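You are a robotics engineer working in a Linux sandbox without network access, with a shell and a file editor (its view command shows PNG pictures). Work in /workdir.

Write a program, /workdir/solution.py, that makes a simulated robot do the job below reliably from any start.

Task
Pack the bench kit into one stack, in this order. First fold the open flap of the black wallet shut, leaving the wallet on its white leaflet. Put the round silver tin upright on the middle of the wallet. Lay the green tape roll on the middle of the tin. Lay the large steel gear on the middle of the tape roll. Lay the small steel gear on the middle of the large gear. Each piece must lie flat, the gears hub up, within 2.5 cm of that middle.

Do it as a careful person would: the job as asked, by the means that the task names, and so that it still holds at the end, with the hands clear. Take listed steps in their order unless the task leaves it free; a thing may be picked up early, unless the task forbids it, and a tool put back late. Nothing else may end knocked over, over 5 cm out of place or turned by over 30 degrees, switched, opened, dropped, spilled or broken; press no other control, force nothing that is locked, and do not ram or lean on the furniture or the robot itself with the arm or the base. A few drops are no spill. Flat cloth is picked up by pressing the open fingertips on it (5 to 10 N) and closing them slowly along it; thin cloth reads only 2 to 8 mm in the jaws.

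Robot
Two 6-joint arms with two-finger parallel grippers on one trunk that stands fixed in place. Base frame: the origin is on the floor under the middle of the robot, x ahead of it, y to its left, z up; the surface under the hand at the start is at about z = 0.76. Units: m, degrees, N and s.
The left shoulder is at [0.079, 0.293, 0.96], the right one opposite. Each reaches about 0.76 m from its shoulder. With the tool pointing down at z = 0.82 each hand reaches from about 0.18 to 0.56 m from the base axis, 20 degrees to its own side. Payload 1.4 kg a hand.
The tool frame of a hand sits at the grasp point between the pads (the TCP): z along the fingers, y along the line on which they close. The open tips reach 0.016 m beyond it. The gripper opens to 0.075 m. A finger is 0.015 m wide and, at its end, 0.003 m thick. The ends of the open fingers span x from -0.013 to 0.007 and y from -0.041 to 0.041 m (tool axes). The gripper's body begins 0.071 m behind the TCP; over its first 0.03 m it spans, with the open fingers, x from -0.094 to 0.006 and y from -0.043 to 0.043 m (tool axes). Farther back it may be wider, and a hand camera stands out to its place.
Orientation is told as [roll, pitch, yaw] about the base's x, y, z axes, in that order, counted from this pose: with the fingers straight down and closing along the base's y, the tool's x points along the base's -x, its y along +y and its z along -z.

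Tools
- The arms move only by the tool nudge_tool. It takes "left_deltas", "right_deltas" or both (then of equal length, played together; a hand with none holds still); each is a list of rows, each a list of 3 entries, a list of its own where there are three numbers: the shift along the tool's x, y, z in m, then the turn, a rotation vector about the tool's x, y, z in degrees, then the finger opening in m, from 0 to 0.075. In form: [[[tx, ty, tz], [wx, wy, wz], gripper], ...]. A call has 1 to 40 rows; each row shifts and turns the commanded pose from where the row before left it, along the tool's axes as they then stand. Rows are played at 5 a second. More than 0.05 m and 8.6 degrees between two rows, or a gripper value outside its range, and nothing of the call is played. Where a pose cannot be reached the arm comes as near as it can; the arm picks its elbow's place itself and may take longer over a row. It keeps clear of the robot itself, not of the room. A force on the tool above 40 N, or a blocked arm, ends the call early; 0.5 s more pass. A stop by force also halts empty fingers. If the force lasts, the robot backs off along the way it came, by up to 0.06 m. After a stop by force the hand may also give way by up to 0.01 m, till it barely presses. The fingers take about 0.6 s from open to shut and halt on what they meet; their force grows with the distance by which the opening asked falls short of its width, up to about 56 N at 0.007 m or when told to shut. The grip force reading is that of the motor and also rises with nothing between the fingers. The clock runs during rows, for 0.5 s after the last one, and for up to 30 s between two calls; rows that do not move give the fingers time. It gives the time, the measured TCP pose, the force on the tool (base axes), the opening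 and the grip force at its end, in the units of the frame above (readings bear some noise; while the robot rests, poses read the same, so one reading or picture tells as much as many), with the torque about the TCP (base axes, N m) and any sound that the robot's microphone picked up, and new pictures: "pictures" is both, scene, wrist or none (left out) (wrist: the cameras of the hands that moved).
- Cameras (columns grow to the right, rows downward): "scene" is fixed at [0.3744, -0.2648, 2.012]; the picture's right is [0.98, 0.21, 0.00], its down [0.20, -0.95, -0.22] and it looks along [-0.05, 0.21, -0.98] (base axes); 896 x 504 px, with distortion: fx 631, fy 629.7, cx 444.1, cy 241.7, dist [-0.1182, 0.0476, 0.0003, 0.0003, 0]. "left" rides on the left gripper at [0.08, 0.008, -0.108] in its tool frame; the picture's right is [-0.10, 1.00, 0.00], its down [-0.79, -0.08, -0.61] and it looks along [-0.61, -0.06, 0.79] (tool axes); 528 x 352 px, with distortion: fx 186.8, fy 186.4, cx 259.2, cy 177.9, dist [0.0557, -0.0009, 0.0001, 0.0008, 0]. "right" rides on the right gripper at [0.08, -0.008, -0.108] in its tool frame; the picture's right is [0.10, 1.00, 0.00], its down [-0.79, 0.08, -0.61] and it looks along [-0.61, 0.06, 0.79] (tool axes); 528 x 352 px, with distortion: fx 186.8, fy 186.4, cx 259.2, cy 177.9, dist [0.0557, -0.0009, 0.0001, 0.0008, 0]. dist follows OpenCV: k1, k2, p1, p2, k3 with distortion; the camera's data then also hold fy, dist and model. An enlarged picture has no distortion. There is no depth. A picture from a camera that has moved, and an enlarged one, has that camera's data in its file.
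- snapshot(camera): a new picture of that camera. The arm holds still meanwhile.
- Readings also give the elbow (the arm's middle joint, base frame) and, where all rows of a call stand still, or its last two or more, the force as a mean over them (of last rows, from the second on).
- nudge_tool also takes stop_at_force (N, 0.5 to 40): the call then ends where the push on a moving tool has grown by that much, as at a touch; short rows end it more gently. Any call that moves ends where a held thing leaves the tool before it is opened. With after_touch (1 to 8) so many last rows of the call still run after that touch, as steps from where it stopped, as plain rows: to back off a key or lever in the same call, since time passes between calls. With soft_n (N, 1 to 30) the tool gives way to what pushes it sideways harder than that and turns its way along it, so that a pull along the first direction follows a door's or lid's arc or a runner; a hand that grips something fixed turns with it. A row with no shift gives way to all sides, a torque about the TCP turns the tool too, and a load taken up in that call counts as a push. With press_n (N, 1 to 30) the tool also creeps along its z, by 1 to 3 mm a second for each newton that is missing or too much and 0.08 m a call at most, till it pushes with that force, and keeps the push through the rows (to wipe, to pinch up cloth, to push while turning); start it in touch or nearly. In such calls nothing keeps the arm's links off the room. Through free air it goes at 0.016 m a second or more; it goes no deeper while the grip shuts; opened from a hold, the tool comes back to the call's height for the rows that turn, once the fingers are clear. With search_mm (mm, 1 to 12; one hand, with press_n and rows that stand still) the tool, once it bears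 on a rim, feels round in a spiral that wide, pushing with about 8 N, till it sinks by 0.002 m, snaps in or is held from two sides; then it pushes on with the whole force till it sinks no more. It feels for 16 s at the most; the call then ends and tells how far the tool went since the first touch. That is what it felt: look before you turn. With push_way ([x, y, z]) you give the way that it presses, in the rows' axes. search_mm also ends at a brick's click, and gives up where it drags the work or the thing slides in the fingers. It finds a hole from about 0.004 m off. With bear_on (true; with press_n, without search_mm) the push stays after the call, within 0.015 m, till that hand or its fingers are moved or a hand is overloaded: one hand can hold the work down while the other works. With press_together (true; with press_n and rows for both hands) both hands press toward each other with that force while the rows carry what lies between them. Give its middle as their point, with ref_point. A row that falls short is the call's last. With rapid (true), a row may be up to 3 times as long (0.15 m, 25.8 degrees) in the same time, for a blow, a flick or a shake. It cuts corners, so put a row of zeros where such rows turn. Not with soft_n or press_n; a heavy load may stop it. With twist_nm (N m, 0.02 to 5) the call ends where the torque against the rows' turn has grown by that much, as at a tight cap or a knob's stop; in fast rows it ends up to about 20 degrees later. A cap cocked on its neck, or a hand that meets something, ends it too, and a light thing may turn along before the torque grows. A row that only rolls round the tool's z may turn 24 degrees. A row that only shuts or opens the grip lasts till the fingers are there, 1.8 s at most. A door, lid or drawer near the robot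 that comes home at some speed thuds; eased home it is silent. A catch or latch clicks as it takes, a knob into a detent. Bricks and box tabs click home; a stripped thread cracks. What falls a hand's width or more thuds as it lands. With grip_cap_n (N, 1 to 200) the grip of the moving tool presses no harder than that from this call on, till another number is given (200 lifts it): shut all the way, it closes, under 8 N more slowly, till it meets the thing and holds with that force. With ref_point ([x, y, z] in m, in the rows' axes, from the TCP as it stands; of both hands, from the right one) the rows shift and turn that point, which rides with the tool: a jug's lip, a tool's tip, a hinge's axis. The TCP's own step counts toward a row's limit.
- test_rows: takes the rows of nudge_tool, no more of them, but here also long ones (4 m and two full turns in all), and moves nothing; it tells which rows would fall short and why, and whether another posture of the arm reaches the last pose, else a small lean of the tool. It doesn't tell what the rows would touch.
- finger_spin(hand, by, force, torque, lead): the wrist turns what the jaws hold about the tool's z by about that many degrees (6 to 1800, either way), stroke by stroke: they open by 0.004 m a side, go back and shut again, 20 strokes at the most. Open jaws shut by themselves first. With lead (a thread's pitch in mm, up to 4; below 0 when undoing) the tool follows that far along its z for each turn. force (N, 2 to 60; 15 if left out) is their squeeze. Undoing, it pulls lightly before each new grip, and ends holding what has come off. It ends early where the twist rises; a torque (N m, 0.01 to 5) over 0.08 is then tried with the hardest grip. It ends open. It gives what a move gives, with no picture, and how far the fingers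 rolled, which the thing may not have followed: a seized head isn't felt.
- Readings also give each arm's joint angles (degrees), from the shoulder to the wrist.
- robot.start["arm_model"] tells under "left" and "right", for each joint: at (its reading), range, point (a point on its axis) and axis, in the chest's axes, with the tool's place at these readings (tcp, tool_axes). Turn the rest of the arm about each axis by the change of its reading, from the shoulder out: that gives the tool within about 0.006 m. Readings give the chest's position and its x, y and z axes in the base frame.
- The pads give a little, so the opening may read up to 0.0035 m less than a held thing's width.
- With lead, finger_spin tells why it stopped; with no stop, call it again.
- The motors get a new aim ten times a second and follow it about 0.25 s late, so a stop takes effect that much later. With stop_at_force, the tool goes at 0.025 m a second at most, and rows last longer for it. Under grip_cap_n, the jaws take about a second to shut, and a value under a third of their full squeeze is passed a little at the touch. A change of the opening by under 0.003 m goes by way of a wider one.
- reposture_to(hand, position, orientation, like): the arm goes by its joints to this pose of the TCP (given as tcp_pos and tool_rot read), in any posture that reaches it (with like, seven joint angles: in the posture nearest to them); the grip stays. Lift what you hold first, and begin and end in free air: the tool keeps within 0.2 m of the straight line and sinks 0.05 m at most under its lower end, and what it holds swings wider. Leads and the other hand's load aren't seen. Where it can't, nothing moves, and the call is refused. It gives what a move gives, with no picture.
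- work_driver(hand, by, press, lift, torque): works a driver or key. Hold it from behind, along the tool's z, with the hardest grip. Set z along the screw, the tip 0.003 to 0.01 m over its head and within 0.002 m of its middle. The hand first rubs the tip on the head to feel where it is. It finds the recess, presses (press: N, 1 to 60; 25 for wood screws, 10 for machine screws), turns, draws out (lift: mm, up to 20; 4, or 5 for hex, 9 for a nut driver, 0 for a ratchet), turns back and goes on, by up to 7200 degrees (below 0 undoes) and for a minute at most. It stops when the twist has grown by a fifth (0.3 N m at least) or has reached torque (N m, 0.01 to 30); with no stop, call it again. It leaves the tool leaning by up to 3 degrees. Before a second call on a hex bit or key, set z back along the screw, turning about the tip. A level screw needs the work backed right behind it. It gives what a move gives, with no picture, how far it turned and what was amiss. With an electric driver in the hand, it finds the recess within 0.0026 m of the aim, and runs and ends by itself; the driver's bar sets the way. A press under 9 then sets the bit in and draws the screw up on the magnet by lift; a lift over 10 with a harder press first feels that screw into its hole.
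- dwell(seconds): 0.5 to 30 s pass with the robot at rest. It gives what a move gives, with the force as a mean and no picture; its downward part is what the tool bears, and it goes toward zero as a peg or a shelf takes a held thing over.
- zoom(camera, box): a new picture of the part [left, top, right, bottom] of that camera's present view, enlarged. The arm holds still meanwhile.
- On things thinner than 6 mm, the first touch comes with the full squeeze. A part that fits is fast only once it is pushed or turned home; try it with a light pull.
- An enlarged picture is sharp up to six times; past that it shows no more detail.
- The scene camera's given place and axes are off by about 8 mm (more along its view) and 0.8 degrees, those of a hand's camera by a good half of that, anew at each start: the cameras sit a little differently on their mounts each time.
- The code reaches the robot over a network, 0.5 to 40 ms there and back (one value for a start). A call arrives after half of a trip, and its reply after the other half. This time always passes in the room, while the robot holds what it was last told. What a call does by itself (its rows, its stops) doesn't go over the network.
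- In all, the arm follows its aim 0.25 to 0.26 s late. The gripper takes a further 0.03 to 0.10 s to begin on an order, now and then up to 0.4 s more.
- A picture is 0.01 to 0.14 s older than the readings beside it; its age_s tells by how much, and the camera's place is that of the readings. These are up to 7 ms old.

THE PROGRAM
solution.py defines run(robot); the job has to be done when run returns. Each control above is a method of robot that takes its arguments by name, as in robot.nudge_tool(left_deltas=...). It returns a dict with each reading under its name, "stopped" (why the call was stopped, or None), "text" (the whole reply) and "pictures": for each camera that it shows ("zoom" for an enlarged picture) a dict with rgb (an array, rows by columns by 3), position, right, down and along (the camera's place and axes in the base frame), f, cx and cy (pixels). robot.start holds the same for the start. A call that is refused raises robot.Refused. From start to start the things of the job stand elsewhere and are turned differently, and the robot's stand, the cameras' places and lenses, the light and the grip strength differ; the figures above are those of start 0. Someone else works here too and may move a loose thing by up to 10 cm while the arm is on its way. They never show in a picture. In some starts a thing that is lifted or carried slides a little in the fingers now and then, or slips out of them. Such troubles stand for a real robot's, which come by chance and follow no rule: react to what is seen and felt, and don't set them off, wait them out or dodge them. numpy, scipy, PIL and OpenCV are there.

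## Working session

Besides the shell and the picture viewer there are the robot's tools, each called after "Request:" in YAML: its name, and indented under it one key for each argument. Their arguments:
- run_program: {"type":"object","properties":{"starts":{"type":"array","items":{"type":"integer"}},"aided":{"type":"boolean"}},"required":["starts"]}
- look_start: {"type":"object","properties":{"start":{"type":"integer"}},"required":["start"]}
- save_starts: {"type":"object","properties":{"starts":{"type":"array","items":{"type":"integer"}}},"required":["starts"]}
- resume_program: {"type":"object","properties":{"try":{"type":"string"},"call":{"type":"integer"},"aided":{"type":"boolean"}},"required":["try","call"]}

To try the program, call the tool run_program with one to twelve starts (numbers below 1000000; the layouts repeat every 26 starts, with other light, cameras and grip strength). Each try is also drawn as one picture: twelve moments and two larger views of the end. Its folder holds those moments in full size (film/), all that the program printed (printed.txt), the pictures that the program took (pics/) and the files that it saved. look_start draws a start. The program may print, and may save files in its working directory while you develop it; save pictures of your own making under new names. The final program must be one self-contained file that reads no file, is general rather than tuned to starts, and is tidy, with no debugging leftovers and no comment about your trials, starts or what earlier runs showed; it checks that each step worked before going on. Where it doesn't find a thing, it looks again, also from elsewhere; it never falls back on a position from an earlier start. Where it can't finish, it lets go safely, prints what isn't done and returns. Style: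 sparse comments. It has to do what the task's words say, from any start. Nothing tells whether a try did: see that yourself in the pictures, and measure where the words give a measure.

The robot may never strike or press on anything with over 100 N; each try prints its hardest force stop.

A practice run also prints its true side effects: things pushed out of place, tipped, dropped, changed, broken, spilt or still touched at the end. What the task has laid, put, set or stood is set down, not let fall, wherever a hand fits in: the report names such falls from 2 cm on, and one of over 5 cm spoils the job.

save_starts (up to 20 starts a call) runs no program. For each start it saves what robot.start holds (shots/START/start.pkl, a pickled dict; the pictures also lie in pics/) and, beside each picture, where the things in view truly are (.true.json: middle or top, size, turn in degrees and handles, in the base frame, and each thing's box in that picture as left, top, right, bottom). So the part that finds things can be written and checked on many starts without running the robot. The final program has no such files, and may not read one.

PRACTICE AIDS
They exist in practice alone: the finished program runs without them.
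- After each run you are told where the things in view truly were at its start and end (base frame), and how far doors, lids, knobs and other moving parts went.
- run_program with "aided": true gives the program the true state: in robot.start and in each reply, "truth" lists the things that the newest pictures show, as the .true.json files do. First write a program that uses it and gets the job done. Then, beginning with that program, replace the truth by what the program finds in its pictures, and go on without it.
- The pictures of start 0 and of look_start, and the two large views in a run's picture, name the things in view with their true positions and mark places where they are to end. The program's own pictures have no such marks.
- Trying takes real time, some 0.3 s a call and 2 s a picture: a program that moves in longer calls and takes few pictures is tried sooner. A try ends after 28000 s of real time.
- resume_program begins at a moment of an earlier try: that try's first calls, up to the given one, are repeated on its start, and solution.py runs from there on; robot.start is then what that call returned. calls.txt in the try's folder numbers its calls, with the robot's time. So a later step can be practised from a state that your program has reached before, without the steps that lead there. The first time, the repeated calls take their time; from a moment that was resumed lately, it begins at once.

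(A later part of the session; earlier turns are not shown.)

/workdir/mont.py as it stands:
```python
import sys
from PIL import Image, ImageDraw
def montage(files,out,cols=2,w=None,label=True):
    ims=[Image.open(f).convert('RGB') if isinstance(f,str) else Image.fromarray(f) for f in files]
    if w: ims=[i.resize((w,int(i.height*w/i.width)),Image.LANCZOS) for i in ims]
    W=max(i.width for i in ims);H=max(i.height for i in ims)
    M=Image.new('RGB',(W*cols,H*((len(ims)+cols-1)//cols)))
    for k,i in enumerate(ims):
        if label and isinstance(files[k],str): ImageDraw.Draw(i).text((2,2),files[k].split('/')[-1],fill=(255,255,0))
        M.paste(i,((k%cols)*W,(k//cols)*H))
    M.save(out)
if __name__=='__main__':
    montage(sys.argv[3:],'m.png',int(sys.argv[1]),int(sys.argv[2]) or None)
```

View /workdir/m.png

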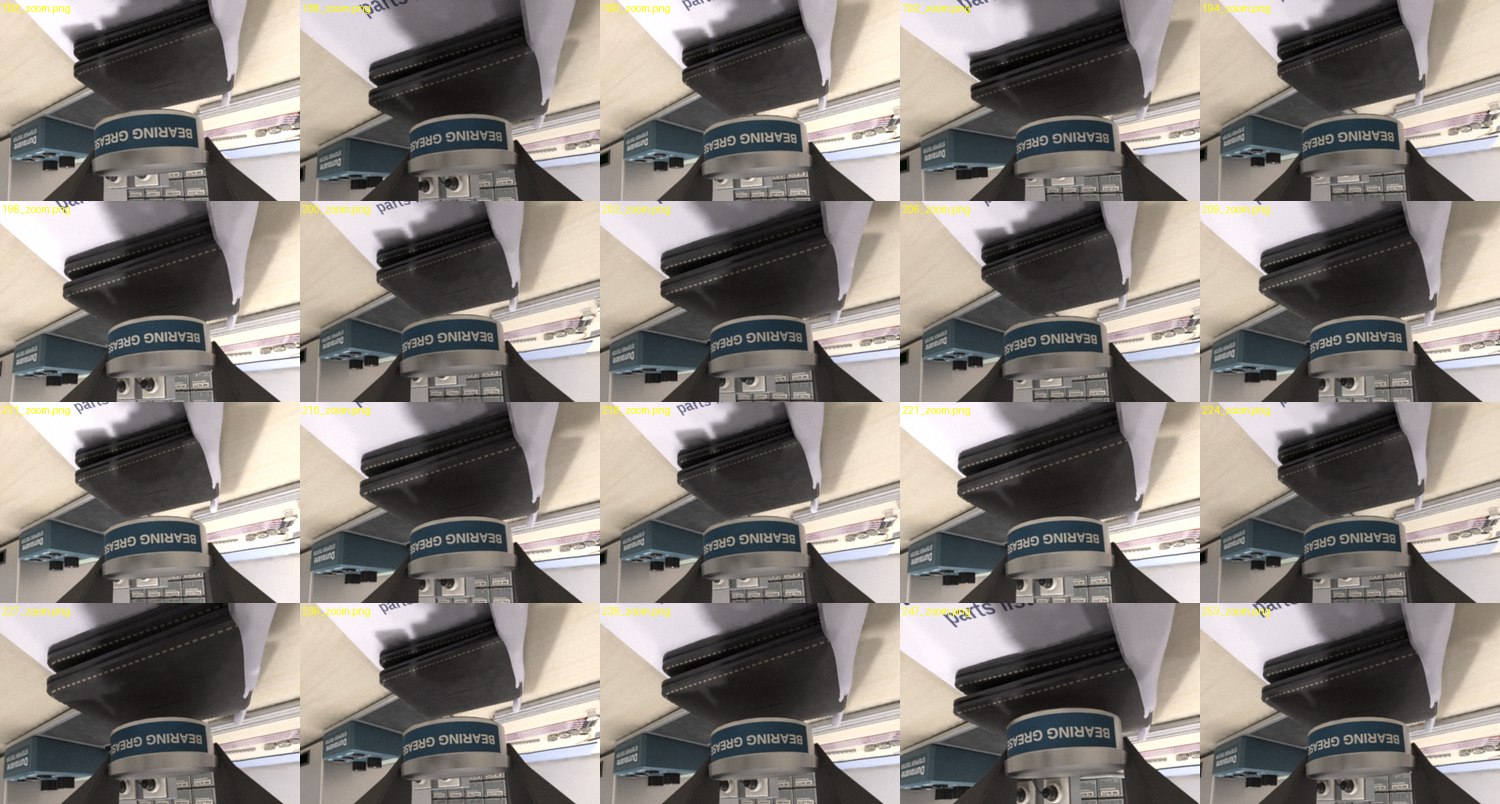

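```bash
cd /workdir && cat eyes.py
```

```text
from fold import *
from srch import *
from dbg import *  #D

ANY_ANGLE, WIDE_OPEN = range(0, 176, 8), range(96, 176, 8)
SCENE_SPREAD = [0.02, 0.02, 0.001, 0.001, 0.001, 0.2, 0.2]
HAND_SPREAD = [0.04, 0.04, 0.03, 0.08, 0.08, 0.1, 0.2]
AGAIN_SPREAD = [0.003, 0.003, 0.0015, 0.008, 0.008, 0.02, 0.2]
SURE = {TIN: 0.76, TAPE: 0.7, LARGE: 0.36, SMALL: 0.36}
GOOD = {TIN: 0.74, TAPE: 0.78, LARGE: 0.58, SMALL: 0.6}
STACKED = {TIN: 0.6, TAPE: 0.7, LARGE: 0.5, SMALL: 0.645}
BENCH = box_points([0.3, -0.35, TABLE], [0.55, 0.35, TABLE], 0.012)
SEAT = MIDDLE - [0.004, 0, 0]
OFF_CENTRE = {TIN: 0.02, TAPE: 0.018, LARGE: 0.015, SMALL: 0.0075}


class Sight:
    """A thing as one hand saw it, and the turn that corrects that hand's reading of its own attitude."""

    def __init__(self, arm, seen, axes):
        self.skew, self.score = axes @ seen.axes.T, seen.score
        self.pose = Pose(arm.pose.pos + self.skew @ (seen.pos - arm.pose.pos), axes)

    def expected(self, arm):
        """How the thing should look from where the hand is now."""
        return Pose(arm.pose.pos + self.skew.T @ (self.pose.pos - arm.pose.pos), self.skew.T @ self.pose.axes)

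    def command(self, pose):
        return Pose(pose.pos, self.skew.T @ pose.axes)

    def at(self, local):
        return self.command(self.pose @ local)


def level_sight(arm, seen):
    """A sight of something that lies level, unless it leans by more than the hand can be wrong."""
    lean = righting(seen.axes[:, 2], UP)
    return Sight(arm, seen, turn(lean * (np.linalg.norm(lean) < 0.15)) @ seen.axes)


def at_height(point, view, height):
    """The point slid along the line of sight, along which the scene camera tells little."""
    return view.pos + (point - view.pos) * (height - view.pos[2]) / (point[2] - view.pos[2])


def grounded(point, view):
    """The point on the bench, unless it clearly lies higher."""
    return point if point[2] > TABLE + 0.013 else at_height(point, view, TABLE)


class Eyes:
    """Finds the things of the job with the scene camera and the hands' cameras."""

    def __init__(self, robot, arms):
        self.robot, self.arms = robot, arms
        self.scene = self.close_up = self.wallet = None
        self.places = {}

    def picture(self, camera):
        return View(self.robot.snapshot(camera=camera)["pictures"][camera])

    def zoom(self, camera, view, points, margin):
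        """An enlarged picture of the points, with a margin (m) around them."""
        points = np.atleast_2d(points)
        uv, pad = view.project(points), margin / np.maximum(view.pixel(points), 1e-5)[:, None]
        low, high = np.maximum((uv - pad).min(0), 0), np.minimum((uv + pad).max(0), view.size)
        reach = np.clip(((high - low) / view.size).max(), 0.15, 0.99) * view.size / 2
        centre = np.clip((low + high) / 2, reach, view.size - reach - 1)
        box = [int(v) for v in (*(centre - reach), *(centre + reach))]
        try:
            near = View(self.robot.zoom(camera=camera, box=box)["pictures"]["zoom"])
        except self.robot.Refused as error:
            raise Failed(f"the {camera} camera refused a picture: {error}") from error
        near.tint = view.tint if camera == "scene" else near.tint
        return near

    def hand_view(self, arm, points, margin):
        """An enlarged picture from a hand, with its camera's true place and with the fingers masked."""
        lens = arm.pose @ arm.camera
        arm.lens.pos, arm.lens.axes = lens.pos, lens.axes
        view = self.zoom(arm.side, arm.lens, points, margin)
        camera = arm.pose @ arm.mount @ arm.pose.inverse() @ Pose(view.pos, view.axes)
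        view.pos, view.axes = camera.pos, camera.axes
        view.cover(*(arm.pose.apply(finger_points(side, arm.width, 0.008)) for side in (-1, 1)))
        return view

    def calibrate(self, arm):
        """Find where the fingers truly are in the hand's camera, against another background if need be."""
        for swivel in (0.4, 0.8, 0):
            arm.lens = self.picture(arm.side)
            arm.camera = arm.pose.inverse() @ Pose(arm.lens.pos, arm.lens.axes)
            fingers = locate_fingers(self.zoom(arm.side, arm.lens, arm.pose.pos, 0.06), arm.pose, arm.width)
            log("fingers", arm.side, fingers.score, arm.pose.local(fingers.pos) * 1e3)  #D
            if fingers.score > 0.8:
                arm.mount = fingers.inverse() @ arm.pose
                arm.park()
                return
            arm.swing(PARK + [swivel, 0, 0, 0, 0, 0])
        raise Failed(f"the {arm.side} hand's camera does not show its fingers clearly")

    def park(self):
        for arm in sorted(self.arms, key=lambda arm: -arm.pose.pos[2]):
            arm.park()

    def survey(self):
        self.park()
        scene = self.scene = self.picture("scene")
        uv = scene.project(BENCH)
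        scene.tint = np.median(sample(scene.rgb, uv[scene.inside(uv)]), 0) + 8.0
        return scene

    def lookouts(self, reach, tilt, margin):
        """Views of the bench at that reach from the hands, for what the scene camera does not show."""
        for arm, heading in product(self.arms, (-40, -5, 30)):
            heading *= arm.outward
            way = np.array([np.cos(np.radians(heading)), np.sin(np.radians(heading)), 0])
            spot = np.r_[arm.chain.points[0][:2], TABLE] + reach * way
            axes = tool_axes(heading, tilt)
            arm.travel(Pose(spot + 0.25 * axes[:, 2] / axes[2, 2], axes))
            yield spot, self.hand_view(arm, spot, margin)
            if heading in (30, -30):
                arm.park()

    def best_wallet(self, view, guesses, angles):
        """The best fit; a wallet that the stack may hide in part is known by being near its last place."""
        last = self.wallet
        if last:
            guesses = [guess for guess in guesses
                       if guess.axes[:, 0] @ last.axes[:, 0] > 0.6 and np.linalg.norm(guess.pos - last.pos) < 0.18]
        fits = [fit_wallet(view, guess, angles, 0.016, SCENE_SPREAD, 3) for guess in guesses]
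        near = [pose for pose in fits
                if len(angles) == 1 and pose.score > 0.48 and np.linalg.norm(pose.pos - last.pos) < 0.09]
        if near:
            return max(near, key=lambda pose: pose.score)
        fits = [pose for pose in fits if pose.score > 0.55 and on_paper(pose, view) > 0.45]
        return max(fits, key=lambda pose: pose.merit + 2 * on_paper(pose, view), default=None)

    def seek_wallet(self, angles):
        """Look for the wallet from the hands, then for the same thing in the scene picture, which places it better."""
        for spot, view in chain(self.lookouts(0.61, 30, 0.19), self.lookouts(0.44, 12, 0.19)):
            guesses = [guess for guess in wallet_guesses(view, 5) if np.linalg.norm(guess.pos - spot) < 0.26]
            best = self.best_wallet(view, guesses, angles)
            if best:
                break
        scene = self.survey()
        if best is None:
            raise Failed("the wallet was not found")
        guesses = [best @ Pose([x, y, 0]) for x, y in product((-0.03, 0, 0.03), repeat=2)]
        again = max((fit_wallet(scene, guess, angles, 0.022, SCENE_SPREAD, 3) for guess in guesses), key=lambda p: p.merit)
        return again if again.score > 0.7 else best

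    def find_wallet(self, angles):
        """The pose of the wallet's hinge on the bench, with the flap's angle."""
        scene, last = self.survey(), self.wallet
        best = self.best_wallet(scene, [last] if last else wallet_guesses(scene, 3), angles)
        if best is None or last and best.score < 0.85:
            guesses = [best] * (best is not None) + wallet_guesses(scene, 8)
            if len(angles) == 1:
                guesses += [last @ Pose(MIDDLE + [0, slide, 0], turn(spin * UP)) @ Pose(-MIDDLE)
                            for slide, spin in product((-0.05, -0.025, 0.025, 0.05), (-0.25, 0, 0.25))]
            best = self.best_wallet(scene, guesses, angles) or best
        best = best or self.seek_wallet(angles)
        ends = best.apply(np.array([[-0.06, 0, 0], [0.06 if max(angles) > 90 else -0.05, 0, 0.03]]))
        self.close_up = self.zoom("scene", self.scene, ends, 0.085)
        closer = fit_wallet(self.close_up, Pose([*best.pos[:2], TABLE + PIVOT], best.axes), angles, 0.01, SCENE_SPREAD)
        record("scene", self.robot, self.close_up, best, Wallet(closer.angle), closer)  #D
        best = closer if closer.score > 0.6 else best
        level = turn(righting(best.axes[:, 2], UP)) @ best.axes
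        self.wallet = Pose([*best.pos[:2], TABLE + PIVOT], level, best.score)
        self.wallet.angle = best.angle
        log("scene wallet", best.score, best.pos, "yaw", np.degrees(np.arctan2(level[1, 0], level[0, 0])), "angle", best.angle)  #D
        return self.wallet

    def see_wallet(self, arm, guess, angles, within, view=None):
        if view is None:
            slabs = [slab for angle in (angles[0], angles[-1], np.mean(angles)) for slab in Wallet(angle).slabs]
            view = self.hand_view(arm, guess.apply(np.vstack([slab.apply(Wallet.rim[::9, :3]) for slab in slabs])), 0.035)
        seen = fit_wallet(view, guess, angles, within, *((HAND_SPREAD, 60) if within > 0.01 else (AGAIN_SPREAD, 8)))
        record("hand", self.robot, view, guess, Wallet(seen.angle), seen, angles, within)  #D
        sight = Sight(arm, seen, self.wallet.axes)
        sight.angle = seen.angle
        log("wallet", arm.side, seen.score, "off", (seen.pos - guess.pos) * 1e3, "angle", seen.angle, "skew", np.degrees(turn_of(sight.skew)))  #D
        return sight

    def inspect_wallet(self, arm, angles):
        """Take a hand's camera to the wallet and look at all of it."""
        guess = moved(self.wallet, arm.drift)
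        middle = guess.apply(MIDDLE * (self.wallet.angle < 100))
        for distance, turned in ((0.17, 0), (0.2, 25)):
            choices = [tool_axes(arm.heading(middle) + turned * arm.outward, tilt) for tilt in range(15, 60, 5)]
            poses = [Pose(middle - distance * axes[:, 2] + 0.01 * UP, axes) for axes in choices]
            arm.travel(max(poses, key=lambda pose: min(arm.chain.margin(pose), 6)))
            sight = self.see_wallet(arm, guess, angles, 0.05)
            if sight.score > 0.6:
                break
        else:
            raise Failed("the wallet is not where it was seen")
        if sight.score > 0.85 and not 10 < sight.angle < 100:
            arm.drift = (sight.pose.pos - self.wallet.pos) * [1, 1, 0]
            log("drift", arm.side, arm.drift * 1e3)  #D
        return sight

    def find(self, piece):
        """Where a piece stands; the hands have to be out of the way."""
        centres = [np.array([x, y, TABLE]) for x in (0.36, 0.57) for y in np.arange(-0.42, 0.64, 0.21)]
        centres.sort(key=lambda centre: np.linalg.norm(centre - self.wallet.pos * [0.7, 1, 1]))
        doubtful = []
        for centre in [self.places[piece]] + centres if piece in self.places else centres:
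            tile = self.zoom("scene", self.scene, centre, 0.185)
            for other in PIECES:
                if other is piece or other not in self.places:
                    for pose in sightings(other, tile, tile.middle(), 0.36):
                        if pose.score > SURE[other]:
                            self.places[other] = grounded(pose.pos, tile)
                            log("found", other.name, pose.pos, pose.score)  #D
                            if other is piece:
                                return self.places[piece]
                            break
                        doubtful += [pose] * (other is piece)
        doubtful.sort(key=lambda pose: -pose.score)
        closer = ((pose.pos, self.zoom("scene", self.scene, pose.pos, 0.07), 0.04) for pose in doubtful[:4])
        for centre, view, half in chain(closer, ((spot, view, 0.2) for spot, view in self.lookouts(0.44, 12, 0.13))):
            poses = [pose for rise in (0, 0.02) for pose in sightings(piece, view, centre + rise * UP, half + piece.radius)]
            best = max(poses, key=lambda pose: pose.score, default=Pose(centre))
            log("closer", piece.name, best.pos, best.score)  #D
            if best.score > SURE[piece]:
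                self.places[piece] = grounded(best.pos, view)
                return self.places[piece]
        raise Failed(f"the {piece.name} was not found")

    def see(self, arm, piece, guess, within, view=None):
        """A piece's pose as the hand's camera shows it, or None; it looks harder if the first fit is poor."""
        if view is None:
            view = self.hand_view(arm, guess.pos + piece.face / 2 * UP, piece.radius + within + 0.004)
        rough = within > 0.01
        seen = locate(piece, view, guess, within, *((0.08, 0.014, 12) if rough else (0.024, 0.008, 5)))
        if seen.score < GOOD[piece]:
            log("   poor", seen.score)  #D
            wider = locate(piece, view, guess, max(within, 0.016), 0.3, 0.024 if rough else 0.012, 12)
            seen = wider if wider.score > seen.score + 0.04 else seen
        record("piece", self.robot, view, guess, piece, seen, within)  #D
        log("see", piece.name, seen.score, "off", (seen.pos - guess.pos) * 1e3, "lean", np.degrees(righting(UP, seen.axes[:, 2]))[:2])  #D
        return seen if seen.score > GOOD[piece] - (0.03 if rough else 0.1) else None

    def count_stacked(self, most):
        """How many pieces lie properly on the wallet, the seat for the next, and that one's place if it is near."""
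        middle = self.find_wallet([0]).apply(MIDDLE)
        view, stray = self.close_up, None
        for count in range(most, 0, -1):
            piece = PIECES[count - 1]
            floor = middle + sum(lower.height for lower in PIECES[:count - 1]) * UP
            top = locate(piece, view, Pose(floor), 0.035, 0.02, 0.008)
            record("stack", self.robot, view, Pose(floor), piece, top)  #D
            foot = at_height(top.pos, view, floor[2])
            log("stacked?", piece.name, top.score, (foot - middle) * 1e3)  #D
            if top.score < STACKED[piece]:
                stray = None
                continue
            view.cover(*map(top.apply, piece.hulls))
            under = middle
            if count > 1:
                below = PIECES[count - 2]
                under = locate(below, view, Pose(floor - below.height * UP), 0.03, 0.02, 0.008)
                log("      on", below.name, under.score, (foot - at_height(under.pos, view, floor[2] - below.height)) * 1e3)  #D
                under = at_height(under.pos, view, floor[2] - below.height)
            if np.hypot(*(foot - under)[:2]) < OFF_CENTRE[piece]:
                return count, foot + piece.height * UP, stray
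            stray = foot
        return 0, self.wallet.apply(SEAT), stray
```

```bash
cd /workdir/runs/056_start202 && sed -n 1,375p calls.txt | awk '{printf "%s:%s ", $1,substr($4,1,2)}'; echo; cd pics; ls | grep png | awk -F_ '$1<430' | tr '\n' ' '; python3 /workdir/mont.py 6 250 $(ls | grep zoom.png | awk -F_ '$1<430 && $1>8') && mv m.png /workdir/m.png
```

```text
1:nu 2:nu 3:sn 4:zo 5:sn 6:zo 7:sn 8:zo 9:re 10:nu 11:nu 12:dw 13:nu 14:dw 15:nu 16:dw 17:zo 18:nu 19:nu 20:nu 21:nu 22:nu 23:nu 24:nu 25:nu 26:nu 27:nu 28:nu 29:nu 30:nu 31:re 32:nu 33:nu 34:nu 35:nu 36:nu 37:zo 38:nu 39:dw 40:nu 41:nu 42:nu 43:nu 44:nu 45:nu 46:nu 47:nu 48:nu 49:nu 50:nu 51:nu 52:nu 53:nu 54:nu 55:nu 56:nu 57:nu 58:nu 59:nu 60:nu 61:nu 62:nu 63:nu 64:nu 65:nu 66:nu 67:nu 68:nu 69:sn 70:zo 71:re 72:nu 73:nu 74:dw 75:dw 76:nu 77:dw 78:dw 79:nu 80:dw 81:dw 82:zo 83:nu 84:nu 85:nu 86:nu 87:nu 88:nu 89:nu 90:nu 91:nu 92:nu 93:nu 94:re 95:nu 96:nu 97:nu 98:nu 99:nu 100:zo 101:nu 102:dw 103:dw 104:nu 105:nu 106:nu 107:nu 108:nu 109:nu 110:nu 111:nu 112:nu 113:nu 114:nu 115:nu 116:nu 117:nu 118:nu 119:nu 120:nu 121:nu 122:nu 123:nu 124:nu 125:nu 126:nu 127:nu 128:nu 129:nu 130:nu 131:nu 132:sn 133:zo 134:re 135:nu 136:nu 137:dw 138:nu 139:dw 140:nu 141:dw 142:zo 143:nu 144:nu 145:dw 146:nu 147:dw 148:nu 149:dw 150:nu 151:dw 152:nu 153:dw 154:nu 155:dw 156:nu 157:dw 158:nu 159:nu 160:nu 161:nu 162:nu 163:re 164:nu 165:nu 166:nu 167:nu 168:nu 169:zo 170:nu 171:dw 172:nu 173:nu 174:nu 175:nu 176:nu 177:nu 178:nu 179:nu 180:nu 181:nu 182:nu 183:nu 184:nu 185:nu 186:nu 187:nu 188:nu 189:nu 190:nu 191:nu 192:nu 193:nu 194:nu 195:nu 196:nu 197:nu 198:nu 199:nu 200:sn 201:zo 202:re 203:nu 204:nu 205:dw 206:nu 207:dw 208:nu 209:dw 210:zo 211:nu 212:nu 213:dw 214:nu 215:dw 216:nu 217:dw 218:nu 219:dw 220:dw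 221:nu 222:dw 223:nu 224:dw 225:nu 226:dw 227:nu 228:nu 229:nu 230:nu 231:nu 232:re 233:nu 234:nu 235:dw 236:nu 237:dw 238:nu 239:dw 240:zo 241:nu 242:dw 243:nu 244:nu 245:nu 246:nu 247:nu 248:nu 249:nu 250:nu 251:nu 252:nu 253:nu 254:nu 255:nu 256:nu 257:nu 258:nu 259:nu 260:nu 261:nu 262:nu 263:nu 264:nu 265:nu 266:nu 267:nu 268:nu 269:nu 270:nu 271:nu 272:nu 273:sn 274:zo 275:re 276:nu 277:nu 278:dw 279:nu 280:dw 281:nu 282:dw 283:zo 284:nu 285:nu 286:nu 287:nu 288:nu 289:nu 290:nu 291:nu 292:nu 293:nu 294:nu 295:nu 296:re 297:nu 298:nu 299:nu 300:nu 301:nu 302:zo 303:nu 304:dw 305:nu 306:nu 307:nu 308:nu 309:nu 310:nu 311:nu 312:nu 313:nu 314:nu 315:nu 316:nu 317:nu 318:nu 319:nu 320:nu 321:nu 322:nu 323:nu 324:nu 325:nu 326:nu 327:nu 328:nu 329:nu 330:nu 331:sn 332:zo 333:re 334:nu 335:nu 336:dw 337:nu 338:dw 339:zo 340:nu 341:nu 342:dw 343:nu 344:dw 345:nu 346:dw 347:nu 348:dw 349:nu 350:nu 351:nu 352:nu 353:nu 354:nu 355:nu 356:nu 357:nu 358:nu 359:dw 360:nu 361:sn 362:zo 363:re 364:nu 365:nu 366:dw 367:nu 368:dw 369:zo 370:nu 371:sn 372:zo 373:zo 374:te 375:re 
000_left.png 000_right.png 000_scene.png 005_left.png 006_zoom.png 007_right.png 008_zoom.png 009_scene.png 010_zoom.png 022_zoom.png 046_zoom.png 087_scene.png 088_zoom.png 102_zoom.png 123_zoom.png 160_scene.png 161_zoom.png 171_zoom.png 200_zoom.png 234_scene.png 235_zoom.png 244_zoom.png 276_zoom.png 312_scene.png 313_zoom.png 322_zoom.png 342_zoom.png 373_scene.png 374_zoom.png 381_zoom.png 404_scene.png 405_zoom.png 412_zoom.png 414_scene.png 415_zoom.png 416_zoom.png 
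```

View /workdir/m.png

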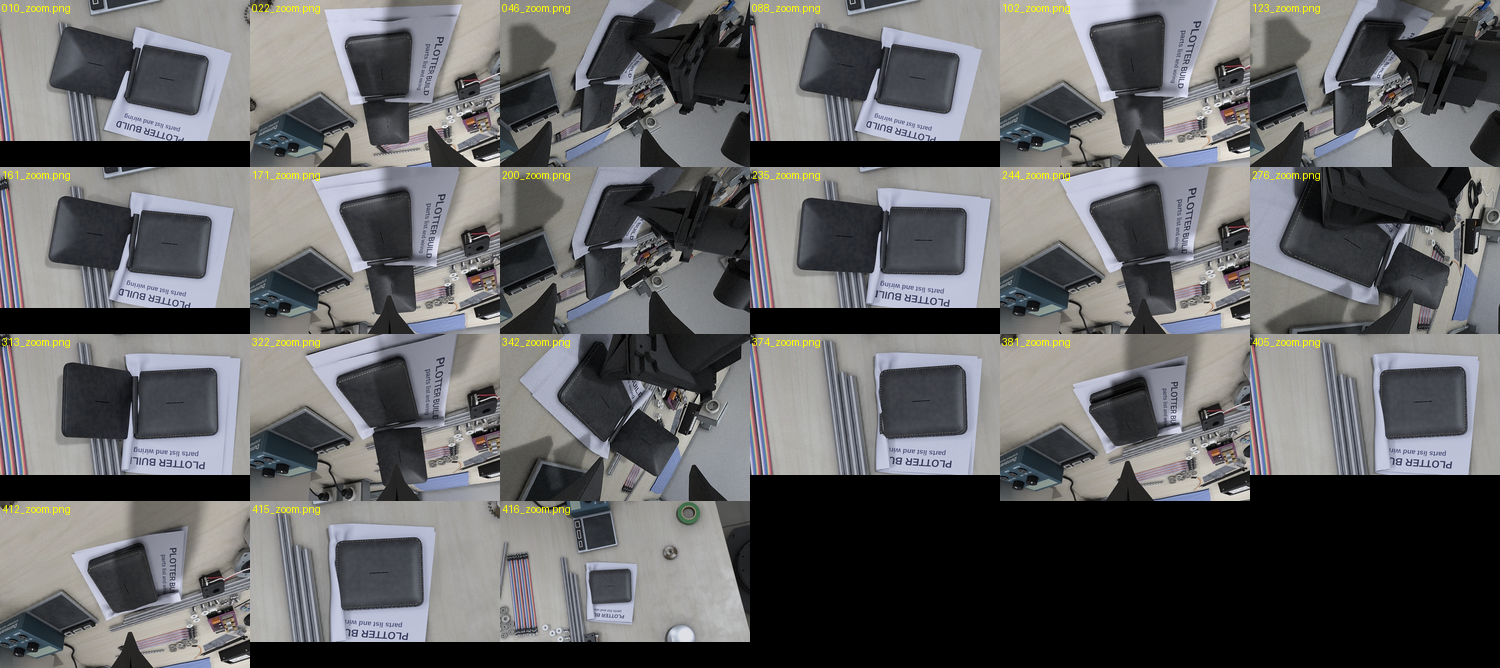

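```bash
cd /workdir && sed -n 1,131p runs/057_start202/log.txt | cut -c1-175; ls runs/057_start202 | head -50 | tr '\n' ' '
```

```text
fingers left 0.992 [-6.2  1.7  6.3]
fingers right 0.989 [ 3.4 -0.6 -5.6]
scene wallet 0.957 [0.645 0.022 0.77 ] yaw -23.1 angle 161.4
         move [ 0.2  1.3 -0.8] [-0.1 -0.4  0.3]  lag [ 0.39  0.57  0.26 -0.32] lead [ 0.2   0.94 -0.34  0.2 ] room 7
         move [ 0.   0.2 -2.2] [-0.1 -0.5  1.1]  lag [ 0.33  1.25 -0.76  0.51] lead [ 0.2   0.96  0.34 -0.2 ] room 7
         rest [ 0.   0.4 -1.4]
         move [ 0.  -0.6 -4.7] [-0.1 -0.3  2.7]  lag [ 0.23 -0.24  1.57 -0.99] lead [ 0.2   1.    0.34 -0.2 ] room 10
wallet left 0.97 off [ 20.5 -14.   10.1] angle 148.5 skew [-0.8  1.2  2. ]
drift left [ 19.3 -12.8   0. ]
{'side': 'right', 'turned': 10, 'tilt': 62, 'spin': -45, 'across': 0.031, 'slant': np.float64(0.91), 'gap': 21, 'room': 12, 'low': 20, 'risk': 49.4} (-30, 40, 90, 0, 40) 60.0
         move [ 1.3 -0.1 -1. ] [-0.6 -0.3  3.1]  lag [-0.15  0.21  0.98 -0.53] lead [-0.2   0.96  0.34 -0.2 ] room 31
         move [-0.5 -0.4 -0.5] [-0.4 -0.2  3.2]  lag [-0.09  0.29  1.06 -0.88] lead [-0.07  0.97  0.34 -0.2 ] room 31
         move [-1.1  0.3  2.4] [ 0.  -0.2  2.4]  lag [-0.17  0.93  0.37 -0.48] lead [-0.2   0.99  0.34 -0.2 ] room 31
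         move [-0.1  0.7 -2.4] [ 0.  -0.5  3.3]  lag [-0.1   0.44  0.04 -0.22] lead [-0.19  1.   -0.05 -0.2 ] room 31
         move [-2.6 -0.6  0.8] [ 0.9 -0.3  3. ]  lag [ 0.06  1.12 -0.25 -0.17] lead [ 0.2   1.    0.34 -0.2 ] room 38
         nudge [ 1.4  0.3 -0.1] [ 0.4 -0.4  3. ]  lag [-0.16  0.86 -0.2  -0.32] lead [-0.2   1.13 -0.   -0.87] room 38
         nudge [ 1.5 -1.8  2.2] [-0.1  0.3  2.3]  lag [ 0.09  0.77  0.49 -0.4 ] lead [ 0.2   1.02  0.34 -0.89] room 40
         nudge [0.3 0.9 0.3] [-0.1  0.3  2.3] c lag [-0.14  0.77  0.59 -0.6 ] lead [-0.2   1.04  0.51 -0.7 ] room 41
         nudge [ 0.8 -1.5  2.1] [-0.1  0.3  2.3] c lag [ 0.1   0.9   0.57 -0.22] lead [ 0.2   1.06  0.58 -0.89] room 41
         nudge [ 2.3 -0.9  4.7] [-0.1  0.3  2.3] c lag [-0.21  1.12  1.03 -0.35] lead [-0.2   1.19  0.56 -0.5 ] room 42
      stall 20.7(-0.1) 10.2(2.2) 0.3(0.3) -2.6(2.1) -2.9(4.7) -3.5(3.4) [ 2.2 -0.3]
pinned [ 2.4 -0.9 -3.6] [-0.6  0.   4.4]
viewpoint 3.84 [-183.  -40.  122.] [16. 16.  0.]
         move [-0.9  1.4 -1.2] [ 0.3 -0.5  0.4]  lag [ 0.03  0.78 -0.53 -0.1 ] lead [ 0.2   0.81 -0.34 -0.2 ] room 52
         move [-0.6 -1.4 -1.1] [ 0.5 -0.   0.8]  lag [-0.13  0.8   0.15 -0.33] lead [-0.2   0.81  0.34 -0.2 ] room 63
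wallet right 0.901 off [  3.7  -3.6 -22.9] angle 149.6 skew [ 3.4 -0.3 -1.1]
         move [-0.9 -1.2 -1.6] [0.9 0.4 1.4]  lag [-0.22  1.5  -0.81  0.35] lead [-0.2   1.12  0.34 -0.2 ] room 16
         nudge [-4.1  0.9 -7.3] [0.9 0.4 1.4] c lag [ 0.06  1.15 -1.27 -0.3 ] lead [ 0.2   1.3  -0.34 -0.2 ] room 16
      lower -7.3(-7.3) [-4.1  0.9]
         move [-1.4 -0.3 -4. ] [0.9 0.4 1.4] c lag [ 0.19  1.01 -0.89  0.2 ] lead [ 0.2   1.13 -0.34  0.2 ] room 12
         move [-0.7 -1.1 -3.2] [0.9 0.4 1.4] c lag [ 0.31  0.88 -0.41 -0.13] lead [ 0.2   1.14 -0.34  0.2 ] room 8
         move [-0.9 -0.1 -2.3] [0.9 0.4 1.4] c lag [ 0.24  0.73  0.16 -0.61] lead [ 0.2   1.15 -0.34  0.2 ] room 5
         move [-1.3 -1.3 -7.3] [0.9 0.4 1.4] c lag [ 0.25  0.87 -1.09  0.31] lead [ 0.2   1.15 -0.34  0.2 ] room 3
under [-1.3 -1.3 -7.3] [ 1.9 -0.3 -0.3]
         move [-1.4 -0.4 -2.7] [0.9 0.4 1.4] c lag [ 0.23 -1.06 -0.28 -0.42] lead [ 0.2  -1.15  0.34 -0.2 ] room 4
         move [-0.3 -0.7 -3.6] [0.9 0.4 1.4] c lag [ 0.28 -1.26 -0.32  0.19] lead [ 0.2  -1.15  0.34 -0.2 ] room 5
         move [ 1.  -0.3  1.5] [0.9 0.4 1.4] c lag [ 0.32 -1.06  0.11  0.05] lead [ 0.2  -1.14  0.34 -0.2 ] room 7
         move [0.1 0.  2.5] [0.9 0.4 1.4] c lag [ 0.26 -0.7  -0.32  0.06] lead [ 0.2  -1.13  0.34 -0.2 ] room 10
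         move [ 1.7 -0.3  2.7] [0.9 0.4 1.4] c lag [ 0.33 -1.38  1.18 -0.82] lead [ 0.2  -1.12  0.34 -0.2 ] room 13
         move [ 2.1 -2.9  1.3] [0.9 0.4 1.4] c lag [ 0.48 -1.24  0.81 -0.82] lead [ 0.2  -1.11  0.34 -0.2 ] room 16
         move [ 2.6 -5.3  0.2] [0.9 0.4 1.4] c lag [ 0.59 -1.01  0.2  -0.47] lead [ 0.2  -1.1   0.34 -0.2 ] room 20
         move [ 2.5 -5.1  1. ] [0.9 0.4 1.4] c lag [ 0.53 -0.75 -0.19 -0.16] lead [ 0.2  -1.09  0.34 -0.2 ] room 24
         move [0.3 0.6 1.6] [0.9 0.4 1.4] c lag [ 0.16 -1.07  0.57 -0.71] lead [ 0.2  -1.07  0.34 -0.2 ] room 29
         move [0.5 0.1 1.1] [0.9 0.4 1.4] c lag [ 0.26 -1.13  0.6  -0.65] lead [ 0.2  -1.06  0.34 -0.2 ] room 34
         move [-0.1 -0.4  1.3] [0.9 0.4 1.4] c lag [ 0.27 -0.89  0.24 -0.53] lead [ 0.2  -1.04  0.34 -0.2 ] room 39
         move [0.7 0.5 1.6] [0.9 0.4 1.4] c lag [ 0.22 -1.11  0.75 -0.81] lead [ 0.2  -1.03  0.34 -0.2 ] room 44
         move [ 0.2 -0.1  2.7] [0.9 0.4 1.4] c lag [ 0.24 -0.8   0.43 -0.72] lead [ 0.2  -1.01  0.34 -0.2 ] room 49
         move [-0.3 -1.1  3. ] [-0.1  0.3  2.3] c lag [ 0.05 -0.83 -0.58  0.53] lead [ 0.2  -1.   -0.34  0.2 ] room 38
         move [ 0.2 -0.4  1. ] [0.9 0.4 1.4] c lag [ 0.26 -0.94  0.41 -0.66] lead [ 0.2  -1.    0.34 -0.2 ] room 54
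         move [-0.   0.1  1.4] [0.9 0.4 1.4] c lag [ 0.23 -0.88  0.35 -0.59] lead [ 0.2  -0.99  0.34 -0.2 ] room 58
         move [-0.3 -0.4  2.2] [0.9 0.4 1.4] c lag [ 0.25 -0.66  0.14 -0.53] lead [ 0.2  -0.98  0.34 -0.2 ] room 61
         move [-0.1 -0.1  0.4] [0.9 0.4 1.4] c lag [ 0.18  1.02  0.48 -0.92] lead [ 0.2   0.98  0.34 -0.2 ] room 64
         move [-1.1 -0.8 -1.2] [0.9 0.4 1.4] c lag [ 0.23  1.01  0.19 -0.81] lead [ 0.2   0.97  0.34 -0.2 ] room 66
         move [1.2 1.  3.2] [0.9 0.4 1.4] c lag [-0.23 -0.88 -0.31  0.32] lead [-0.2  -0.99 -0.34  0.2 ] room 57
         move [0.8 0.1 1.5] [0.9 0.4 1.4] c lag [-0.22 -0.78  0.07  0.08] lead [-0.2  -0.9   0.34 -0.2 ] room 77
scene wallet 0.953 [0.655 0.019 0.77 ] yaw -20.0 angle 123.4
         move [-0.5 -1.8 -2.5] [0.2 0.6 0.9]  lag [-0.04  1.04 -1.01  0.72] lead [ 0.2   0.98 -0.34  0.2 ] room 6
         move [ 0.4 -0.2 -2. ] [0.  0.7 1.6]  lag [-0.28  0.35  0.31 -0.11] lead [-0.2   0.99 -0.34  0.2 ] room 6
         move [-0.5  0.7 -3.6] [0.2 0.5 2.8]  lag [-0.2   0.57  0.19 -0.11] lead [-0.2   1.01  0.34 -0.2 ] room 14
wallet left 0.993 off [ 2.6  2.1 14. ] angle 126.8 skew [0.6 5.2 1.8]
drift left [10.7 -6.7  0. ]
{'side': 'right', 'turned': 10, 'tilt': 69, 'spin': -45, 'across': 0.022, 'slant': np.float64(0.87), 'gap': 24, 'room': 17, 'low': 30, 'risk': 37.5} (0, 40, 45, 0.018, 59) 75.
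         move [-0.4 -1.2  1.3] [0.3 0.9 2.4]  lag [-0.34  0.87 -0.49  0.4 ] lead [-0.2   0.88 -0.04 -0.2 ] room 64
         move [-1.1  0.9 -2.9] [0.7 0.6 3.4]  lag [-0.27  0.74 -1.03  0.62] lead [-0.2   0.9  -0.34  0.16] room 64
         move [-1.2 -0.4  0.9] [1.2 0.7 3. ]  lag [-0.02  0.98 -0.84  0.28] lead [ 0.2   0.92 -0.34  0.07] room 64
         move [-0.1  0.2 -2. ] [1.2 0.6 3.8]  lag [-0.3   0.55 -0.69  0.18] lead [-0.2   0.93 -0.34 -0.2 ] room 64
         move [-0.3 -0.1  0.2] [1.3 0.6 3.7]  lag [-0.11  0.59  0.3  -0.24] lead [ 0.01  0.93  0.34 -0.2 ] room 71
         nudge [-0.5  0.8  0.1] [1.5 0.4 3.7]  lag [-0.24  0.85  0.07 -0.13] lead [-0.17  0.93  0.89 -1.03] room 70
         nudge [-0.3 -0.9 -0.6] [1.6 0.7 3.9]  lag [-0.01  0.76  0.05  0.05] lead [ 0.2   1.04  0.68 -0.94] room 68
         nudge [ 1.9 -0.2  4.2] [1.6 0.7 3.9] c lag [-0.27  1.09  0.16  0.13] lead [-0.2   1.01  0.61 -0.77] room 67
      stall 20.3(0.1) 7.4(-0.6) 4.2(4.2) 3.9(3.7) 3.3(3.4) [ 2.4 -1.1]
pinned [ 2.9 -2.4  3. ] [-5.6  3.   4.8]
viewpoint 3.57 [-179.  -30.   33.] [15. 17.  0.]
         move [-0.6  0.3 -2.2] [ 0.2 -0.1  0.8]  lag [-0.27  0.67  0.06 -0.02] lead [-0.2   0.75  0.34 -0.2 ] room 73
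         move [-0.5 -0.7 -2.2] [0.4 0.2 1.5]  lag [-0.18  0.55 -0.38 -0.08] lead [-0.2   0.77 -0.34  0.2 ] room 73
         move [-0.1  1.   0.4] [ 0.4 -0.2  1.4]  lag [ 0.08  0.67  0.26 -0.11] lead [ 0.16  0.78  0.32 -0.2 ] room 73
         move [ 0.3 -2.9 -0.9] [0.3 0.8 1.7]  lag [ 0.    0.72  0.13 -0.28] lead [-0.2   0.78  0.34 -0.2 ] room 67
wallet right 0.9 off [ 11.1  -6.3 -19.8] angle 126.2 skew [2.9 0.7 1.9]
         move [-0.6 -1.4 -0.3] [0.6 1.3 1.8]  lag [-0.08  1.34 -0.3  -0.19] lead [-0.2   1.09  0.34 -0.2 ] room 27
         nudge [-1.   1.3 -2.6] [0.6 1.3 1.8] c lag [ 0.23  0.99 -0.48 -0.74] lead [ 0.2   1.28 -0.34 -0.67] room 27
      lower -2.6(-2.6) [-1.   1.3]
         move [-0.3  0.8 -0.6] [0.6 1.3 1.8] c lag [ 0.23  1.03 -0.52  0.14] lead [ 0.2   1.11 -0.34  0.2 ] room 23
         move [-0.9  0.3 -1.9] [0.6 1.3 1.8] c lag [ 0.26  1.15 -1.03  0.55] lead [ 0.2   1.12 -0.34  0.2 ] room 19
         move [-1.1 -0.5 -1.5] [0.6 1.3 1.8] c lag [ 0.35  1.42 -1.52  0.83] lead [ 0.2   1.13 -0.34  0.2 ] room 15
         move [-1.   0.4 -2.1] [0.6 1.3 1.8] c lag [ 0.26  1.24 -1.21  0.61] lead [ 0.2   1.14 -0.34  0.2 ] room 13
under [-1.   0.4 -2.1] [-7.8 -3.4  1.5]
         move [-0.6  0.4  1.8] [0.6 1.3 1.8] c lag [ 0.28 -0.76 -0.22 -0.25] lead [ 0.2  -1.13  0.34 -0.2 ] room 15
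         move [ 0.9 -2.2 -0. ] [0.6 1.3 1.8] c lag [ 0.43 -0.94 -0.18 -0.16] lead [ 0.2  -1.12  0.34 -0.2 ] room 18
         move [ 2.2 -4.  -1.6] [0.6 1.3 1.8] c lag [ 0.56 -1.24  0.17 -0.28] lead [ 0.2  -1.11  0.34 -0.2 ] room 22
         move [ 1.3 -4.7 -2.3] [0.6 1.3 1.8] c lag [ 0.57 -0.97 -0.37 -0.12] lead [ 0.2  -1.09  0.34 -0.2 ] room 27
         move [ 0.9 -4.5 -2.1] [0.6 1.3 1.8] c lag [ 0.45 -0.83 -0.34 -0.5 ] lead [ 0.2  -1.08  0.34 -0.2 ] room 32
         move [ 1.5 -4.1 -1.8] [0.6 1.3 1.8] c lag [ 0.55 -1.06  0.2  -0.82] lead [ 0.2  -1.06  0.34 -0.2 ] room 38
         move [ 2.6 -5.4 -0.7] [0.6 1.3 1.8] c lag [ 0.56 -0.94  0.35 -1.08] lead [ 0.2  -1.04  0.34 -0.2 ] room 44
         move [ 3.3 -4.8  0.1] [0.6 1.3 1.8] c lag [ 0.65 -1.07  0.5  -0.78] lead [ 0.2  -1.02  0.34 -0.2 ] room 50
         move [ 1.8 -1.   3.5] [1.6 0.7 3.9] c lag [ 0.08 -1.08 -0.34  0.57] lead [ 0.2  -0.93 -0.34  0.2 ] room 70
         move [ 1.1 -0.1  1.9] [0.6 1.3 1.8] c lag [ 0.23 -0.88  0.48 -0.77] lead [ 0.2  -1.01  0.34 -0.2 ] room 57
         move [ 2.  -0.3  4.1] [0.6 1.3 1.8] c lag [ 0.29 -0.77  0.7  -0.93] lead [ 0.2  -0.99  0.34 -0.2 ] room 63
         move [1.4 0.2 4.5] [0.6 1.3 1.8] c lag [ 0.26 -0.63  0.42 -0.61] lead [ 0.2  -0.97  0.34 -0.2 ] room 64
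         move [1.6 0.1 3.1] [0.6 1.3 1.8] c lag [ 0.33 -0.08  0.26 -0.04] lead [ 0.2  -0.2   0.34 -0.2 ] room 62
         move [1.3 1.  2.6] [0.6 1.3 1.8] c lag [ 0.25  0.97  0.41 -0.15] lead [ 0.2   0.95  0.34 -0.2 ] room 59
         move [1.3 0.8 2.6] [0.6 1.3 1.8] c lag [0.27 0.98 0.28 0.02] lead [ 0.2   0.94  0.34 -0.2 ] room 57
         move [1.2 0.2 2.4] [0.6 1.3 1.8] c lag [ 0.33  1.01  0.23 -0.04] lead [ 0.2   0.93  0.34 -0.2 ] room 55
         move [-0.4  0.1  0.9] [0.6 1.3 1.8] c lag [-0.22 -0.74 -0.93  0.51] lead [-0.2  -0.96 -0.34  0.2 ] room 63
         move [1.3 1.4 1.6] [0.6 1.3 1.8] c lag [-0.11 -1.03  0.61 -0.36] lead [-0.2  -0.85  0.34 -0.2 ] room 63
scene wallet 0.987 [0.644 0.022 0.771] yaw -26.9 angle 27.2
         move [ 0.4  0.1 -1.6] [-0.1 -0.   0.6]  lag [ 0.2   1.1  -1.05  0.74] lead [ 0.2   0.93 -0.34  0.2 ] room 5
         move [-0.7 -0.  -1.3] [ 0.1 -0.   1. ]  lag [ 0.13  0.99 -0.08 -0.  ] lead [ 0.16  0.97  0.34 -0.2 ] room 10
wallet left 0.956 off [ 9.2 -9.2 11.8] angle 27.9 skew [-0.   2.7  2.3]
         rest [-0.1 -0.1 -1.4]
         move [-1.1 -0.2 -6.5] [0.5 0.1 3.1]  lag [ 0.18  0.62 -0.35  0.11] lead [ 0.2   0.96  0.34 -0.2 ] room 29
         move [0.7 0.7 0.7] [ 0.2 -0.2  2.8]  lag [ 0.11  0.82 -0.5   0.34] lead [ 0.02  0.98 -0.34  0.2 ] room 29
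         move [-0.7 -0.4 -1.2] [ 0.5 -0.   3.3]  lag [ 0.12  0.89 -0.28  0.28] lead [ 0.2   0.99  0.34 -0.2 ] room 29
         move [0.2 1.2 0.2] [ 0.4 -0.5  3.2]  lag [-0.1   0.73  0.28 -0.22] lead [-0.2   0.99  0.34 -0.2 ] room 39
         move [-0.1 -1.8  1.7] [ 0.4 -0.5  3.2] c lag [ 0.14  0.65  0.74 -0.52] lead [ 0.2   0.99  0.34 -0.2 ] room 42
         move [2.1 0.3 2.5] [ 0.4 -0.5  3.2] c lag [-0.03 -1.36  0.9  -0.43] lead [-0.2  -0.99  0.34 -0.2 ] room 45
         move [ 3.3 -2.6  7.1] [ 0.4 -0.5  3.2] c lag [ 0.17 -0.85  0.53  0.43] lead [ 0.2  -0.98  0.34 -0.2 ] room 48
         move [ 1.3  1.1 -0.1] [ 0.4 -0.5  3.2] c lag [-0.05  0.62  0.24  0.22] lead [-0.2   0.98  0.34 -0.2 ] room 50
         move [ 1.1 -1.6  3. ] [ 0.4 -0.5  3.2] c lag [ 0.14 -0.32  0.7  -0.27] lead [ 0.2  -0.09  0.34 -0.2 ] room 52
         move [1.3 1.6 0.6] [ 0.4 -0.5  3.2] c lag [0.04 0.75 0.07 0.34] lead [-0.2   0.97  0.34 -0.2 ] room 54
         TEXT heard: thud
         nudge [ 2.1 -2.   5.8] [ 0.4 -0.5  3.2] c lag [ 0.11  1.04  0.73 -0.09] lead [ 0.2   0.97  0.51 -0.29] room 56
      stall 5.8(5.8) 5.2(3.4) [ 1.8 -1.9]
pressed [ 1.8 -1.9  5.2] [-0.8  0.8  4.3]
         move [1.3 0.7 3.6] [-0.  -0.7  2. ]  lag [ 0.17 -0.7  -0.99  1.02] lead [ 0.01 -0.97 -0.34  0.2 ] room 49
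scene wallet 0.918 [0.635 0.021 0.771] yaw -30.7 angle 15.1
         move [-0.8 -0.7 -3.4] [0.3 0.2 1.2]  lag [-0.04  1.45 -2.07  1.3 ] lead [ 0.2   0.91 -0.34  0.2 ] room 9
         move [ 0.4  0.8 -1.3] [ 0.1 -0.   1.6]  lag [-0.24  0.83  0.04  0.02] lead [-0.2   0.95  0.34 -0.2 ] room 14
wallet left 0.961 off [ 8.7 -8.2 10.8] angle 0.0 skew [0.5 2.3 2. ]
drift left [15.2 -9.2  0. ]
dragged [ 6.4 -5.   0. ] 7.6
scene wallet 0.958 [0.634 0.019 0.771] yaw -30.5 angle 0.0
calls.txt d01_scene.jpg d02_hand.jpg d03_hand.jpg d04_peekoutside.jpg d05_peekunder.jpg d06_peekleave.jpg d07_scene.jpg d08_hand.jpg d09_hand.jpg d10_peekoutside.jpg d11_peekunder.jpg d12_peekleave.jpg d13_scene.jpg d14_hand.jpg d15_scene.jpg d16_hand.jpg d17_scene.jpg d18_piece.jpg d19_piece.jpg d20_piece.jpg d21_hand.jpg d22_piece.jpg d23_hand.jpg d24_piece.jpg d25_hand.jpg d26_scene.jpg d27_stack.jpg d28_piece.jpg d29_piece.jpg d30_piece.jpg d31_piece.jpg d32_piece.jpg d33_piece.jpg d34_piece.jpg d35_piece.jpg d36_scene.jpg d37_stack.jpg d38_piece.jpg d39_piece.jpg d40_piece.jpg d41_piece.jpg d42_piece.jpg d43_piece.jpg d44_piece.jpg d45_piece.jpg d46_scene.jpg d47_stack.jpg d48_piece.jpg d49_piece.jpg 
```

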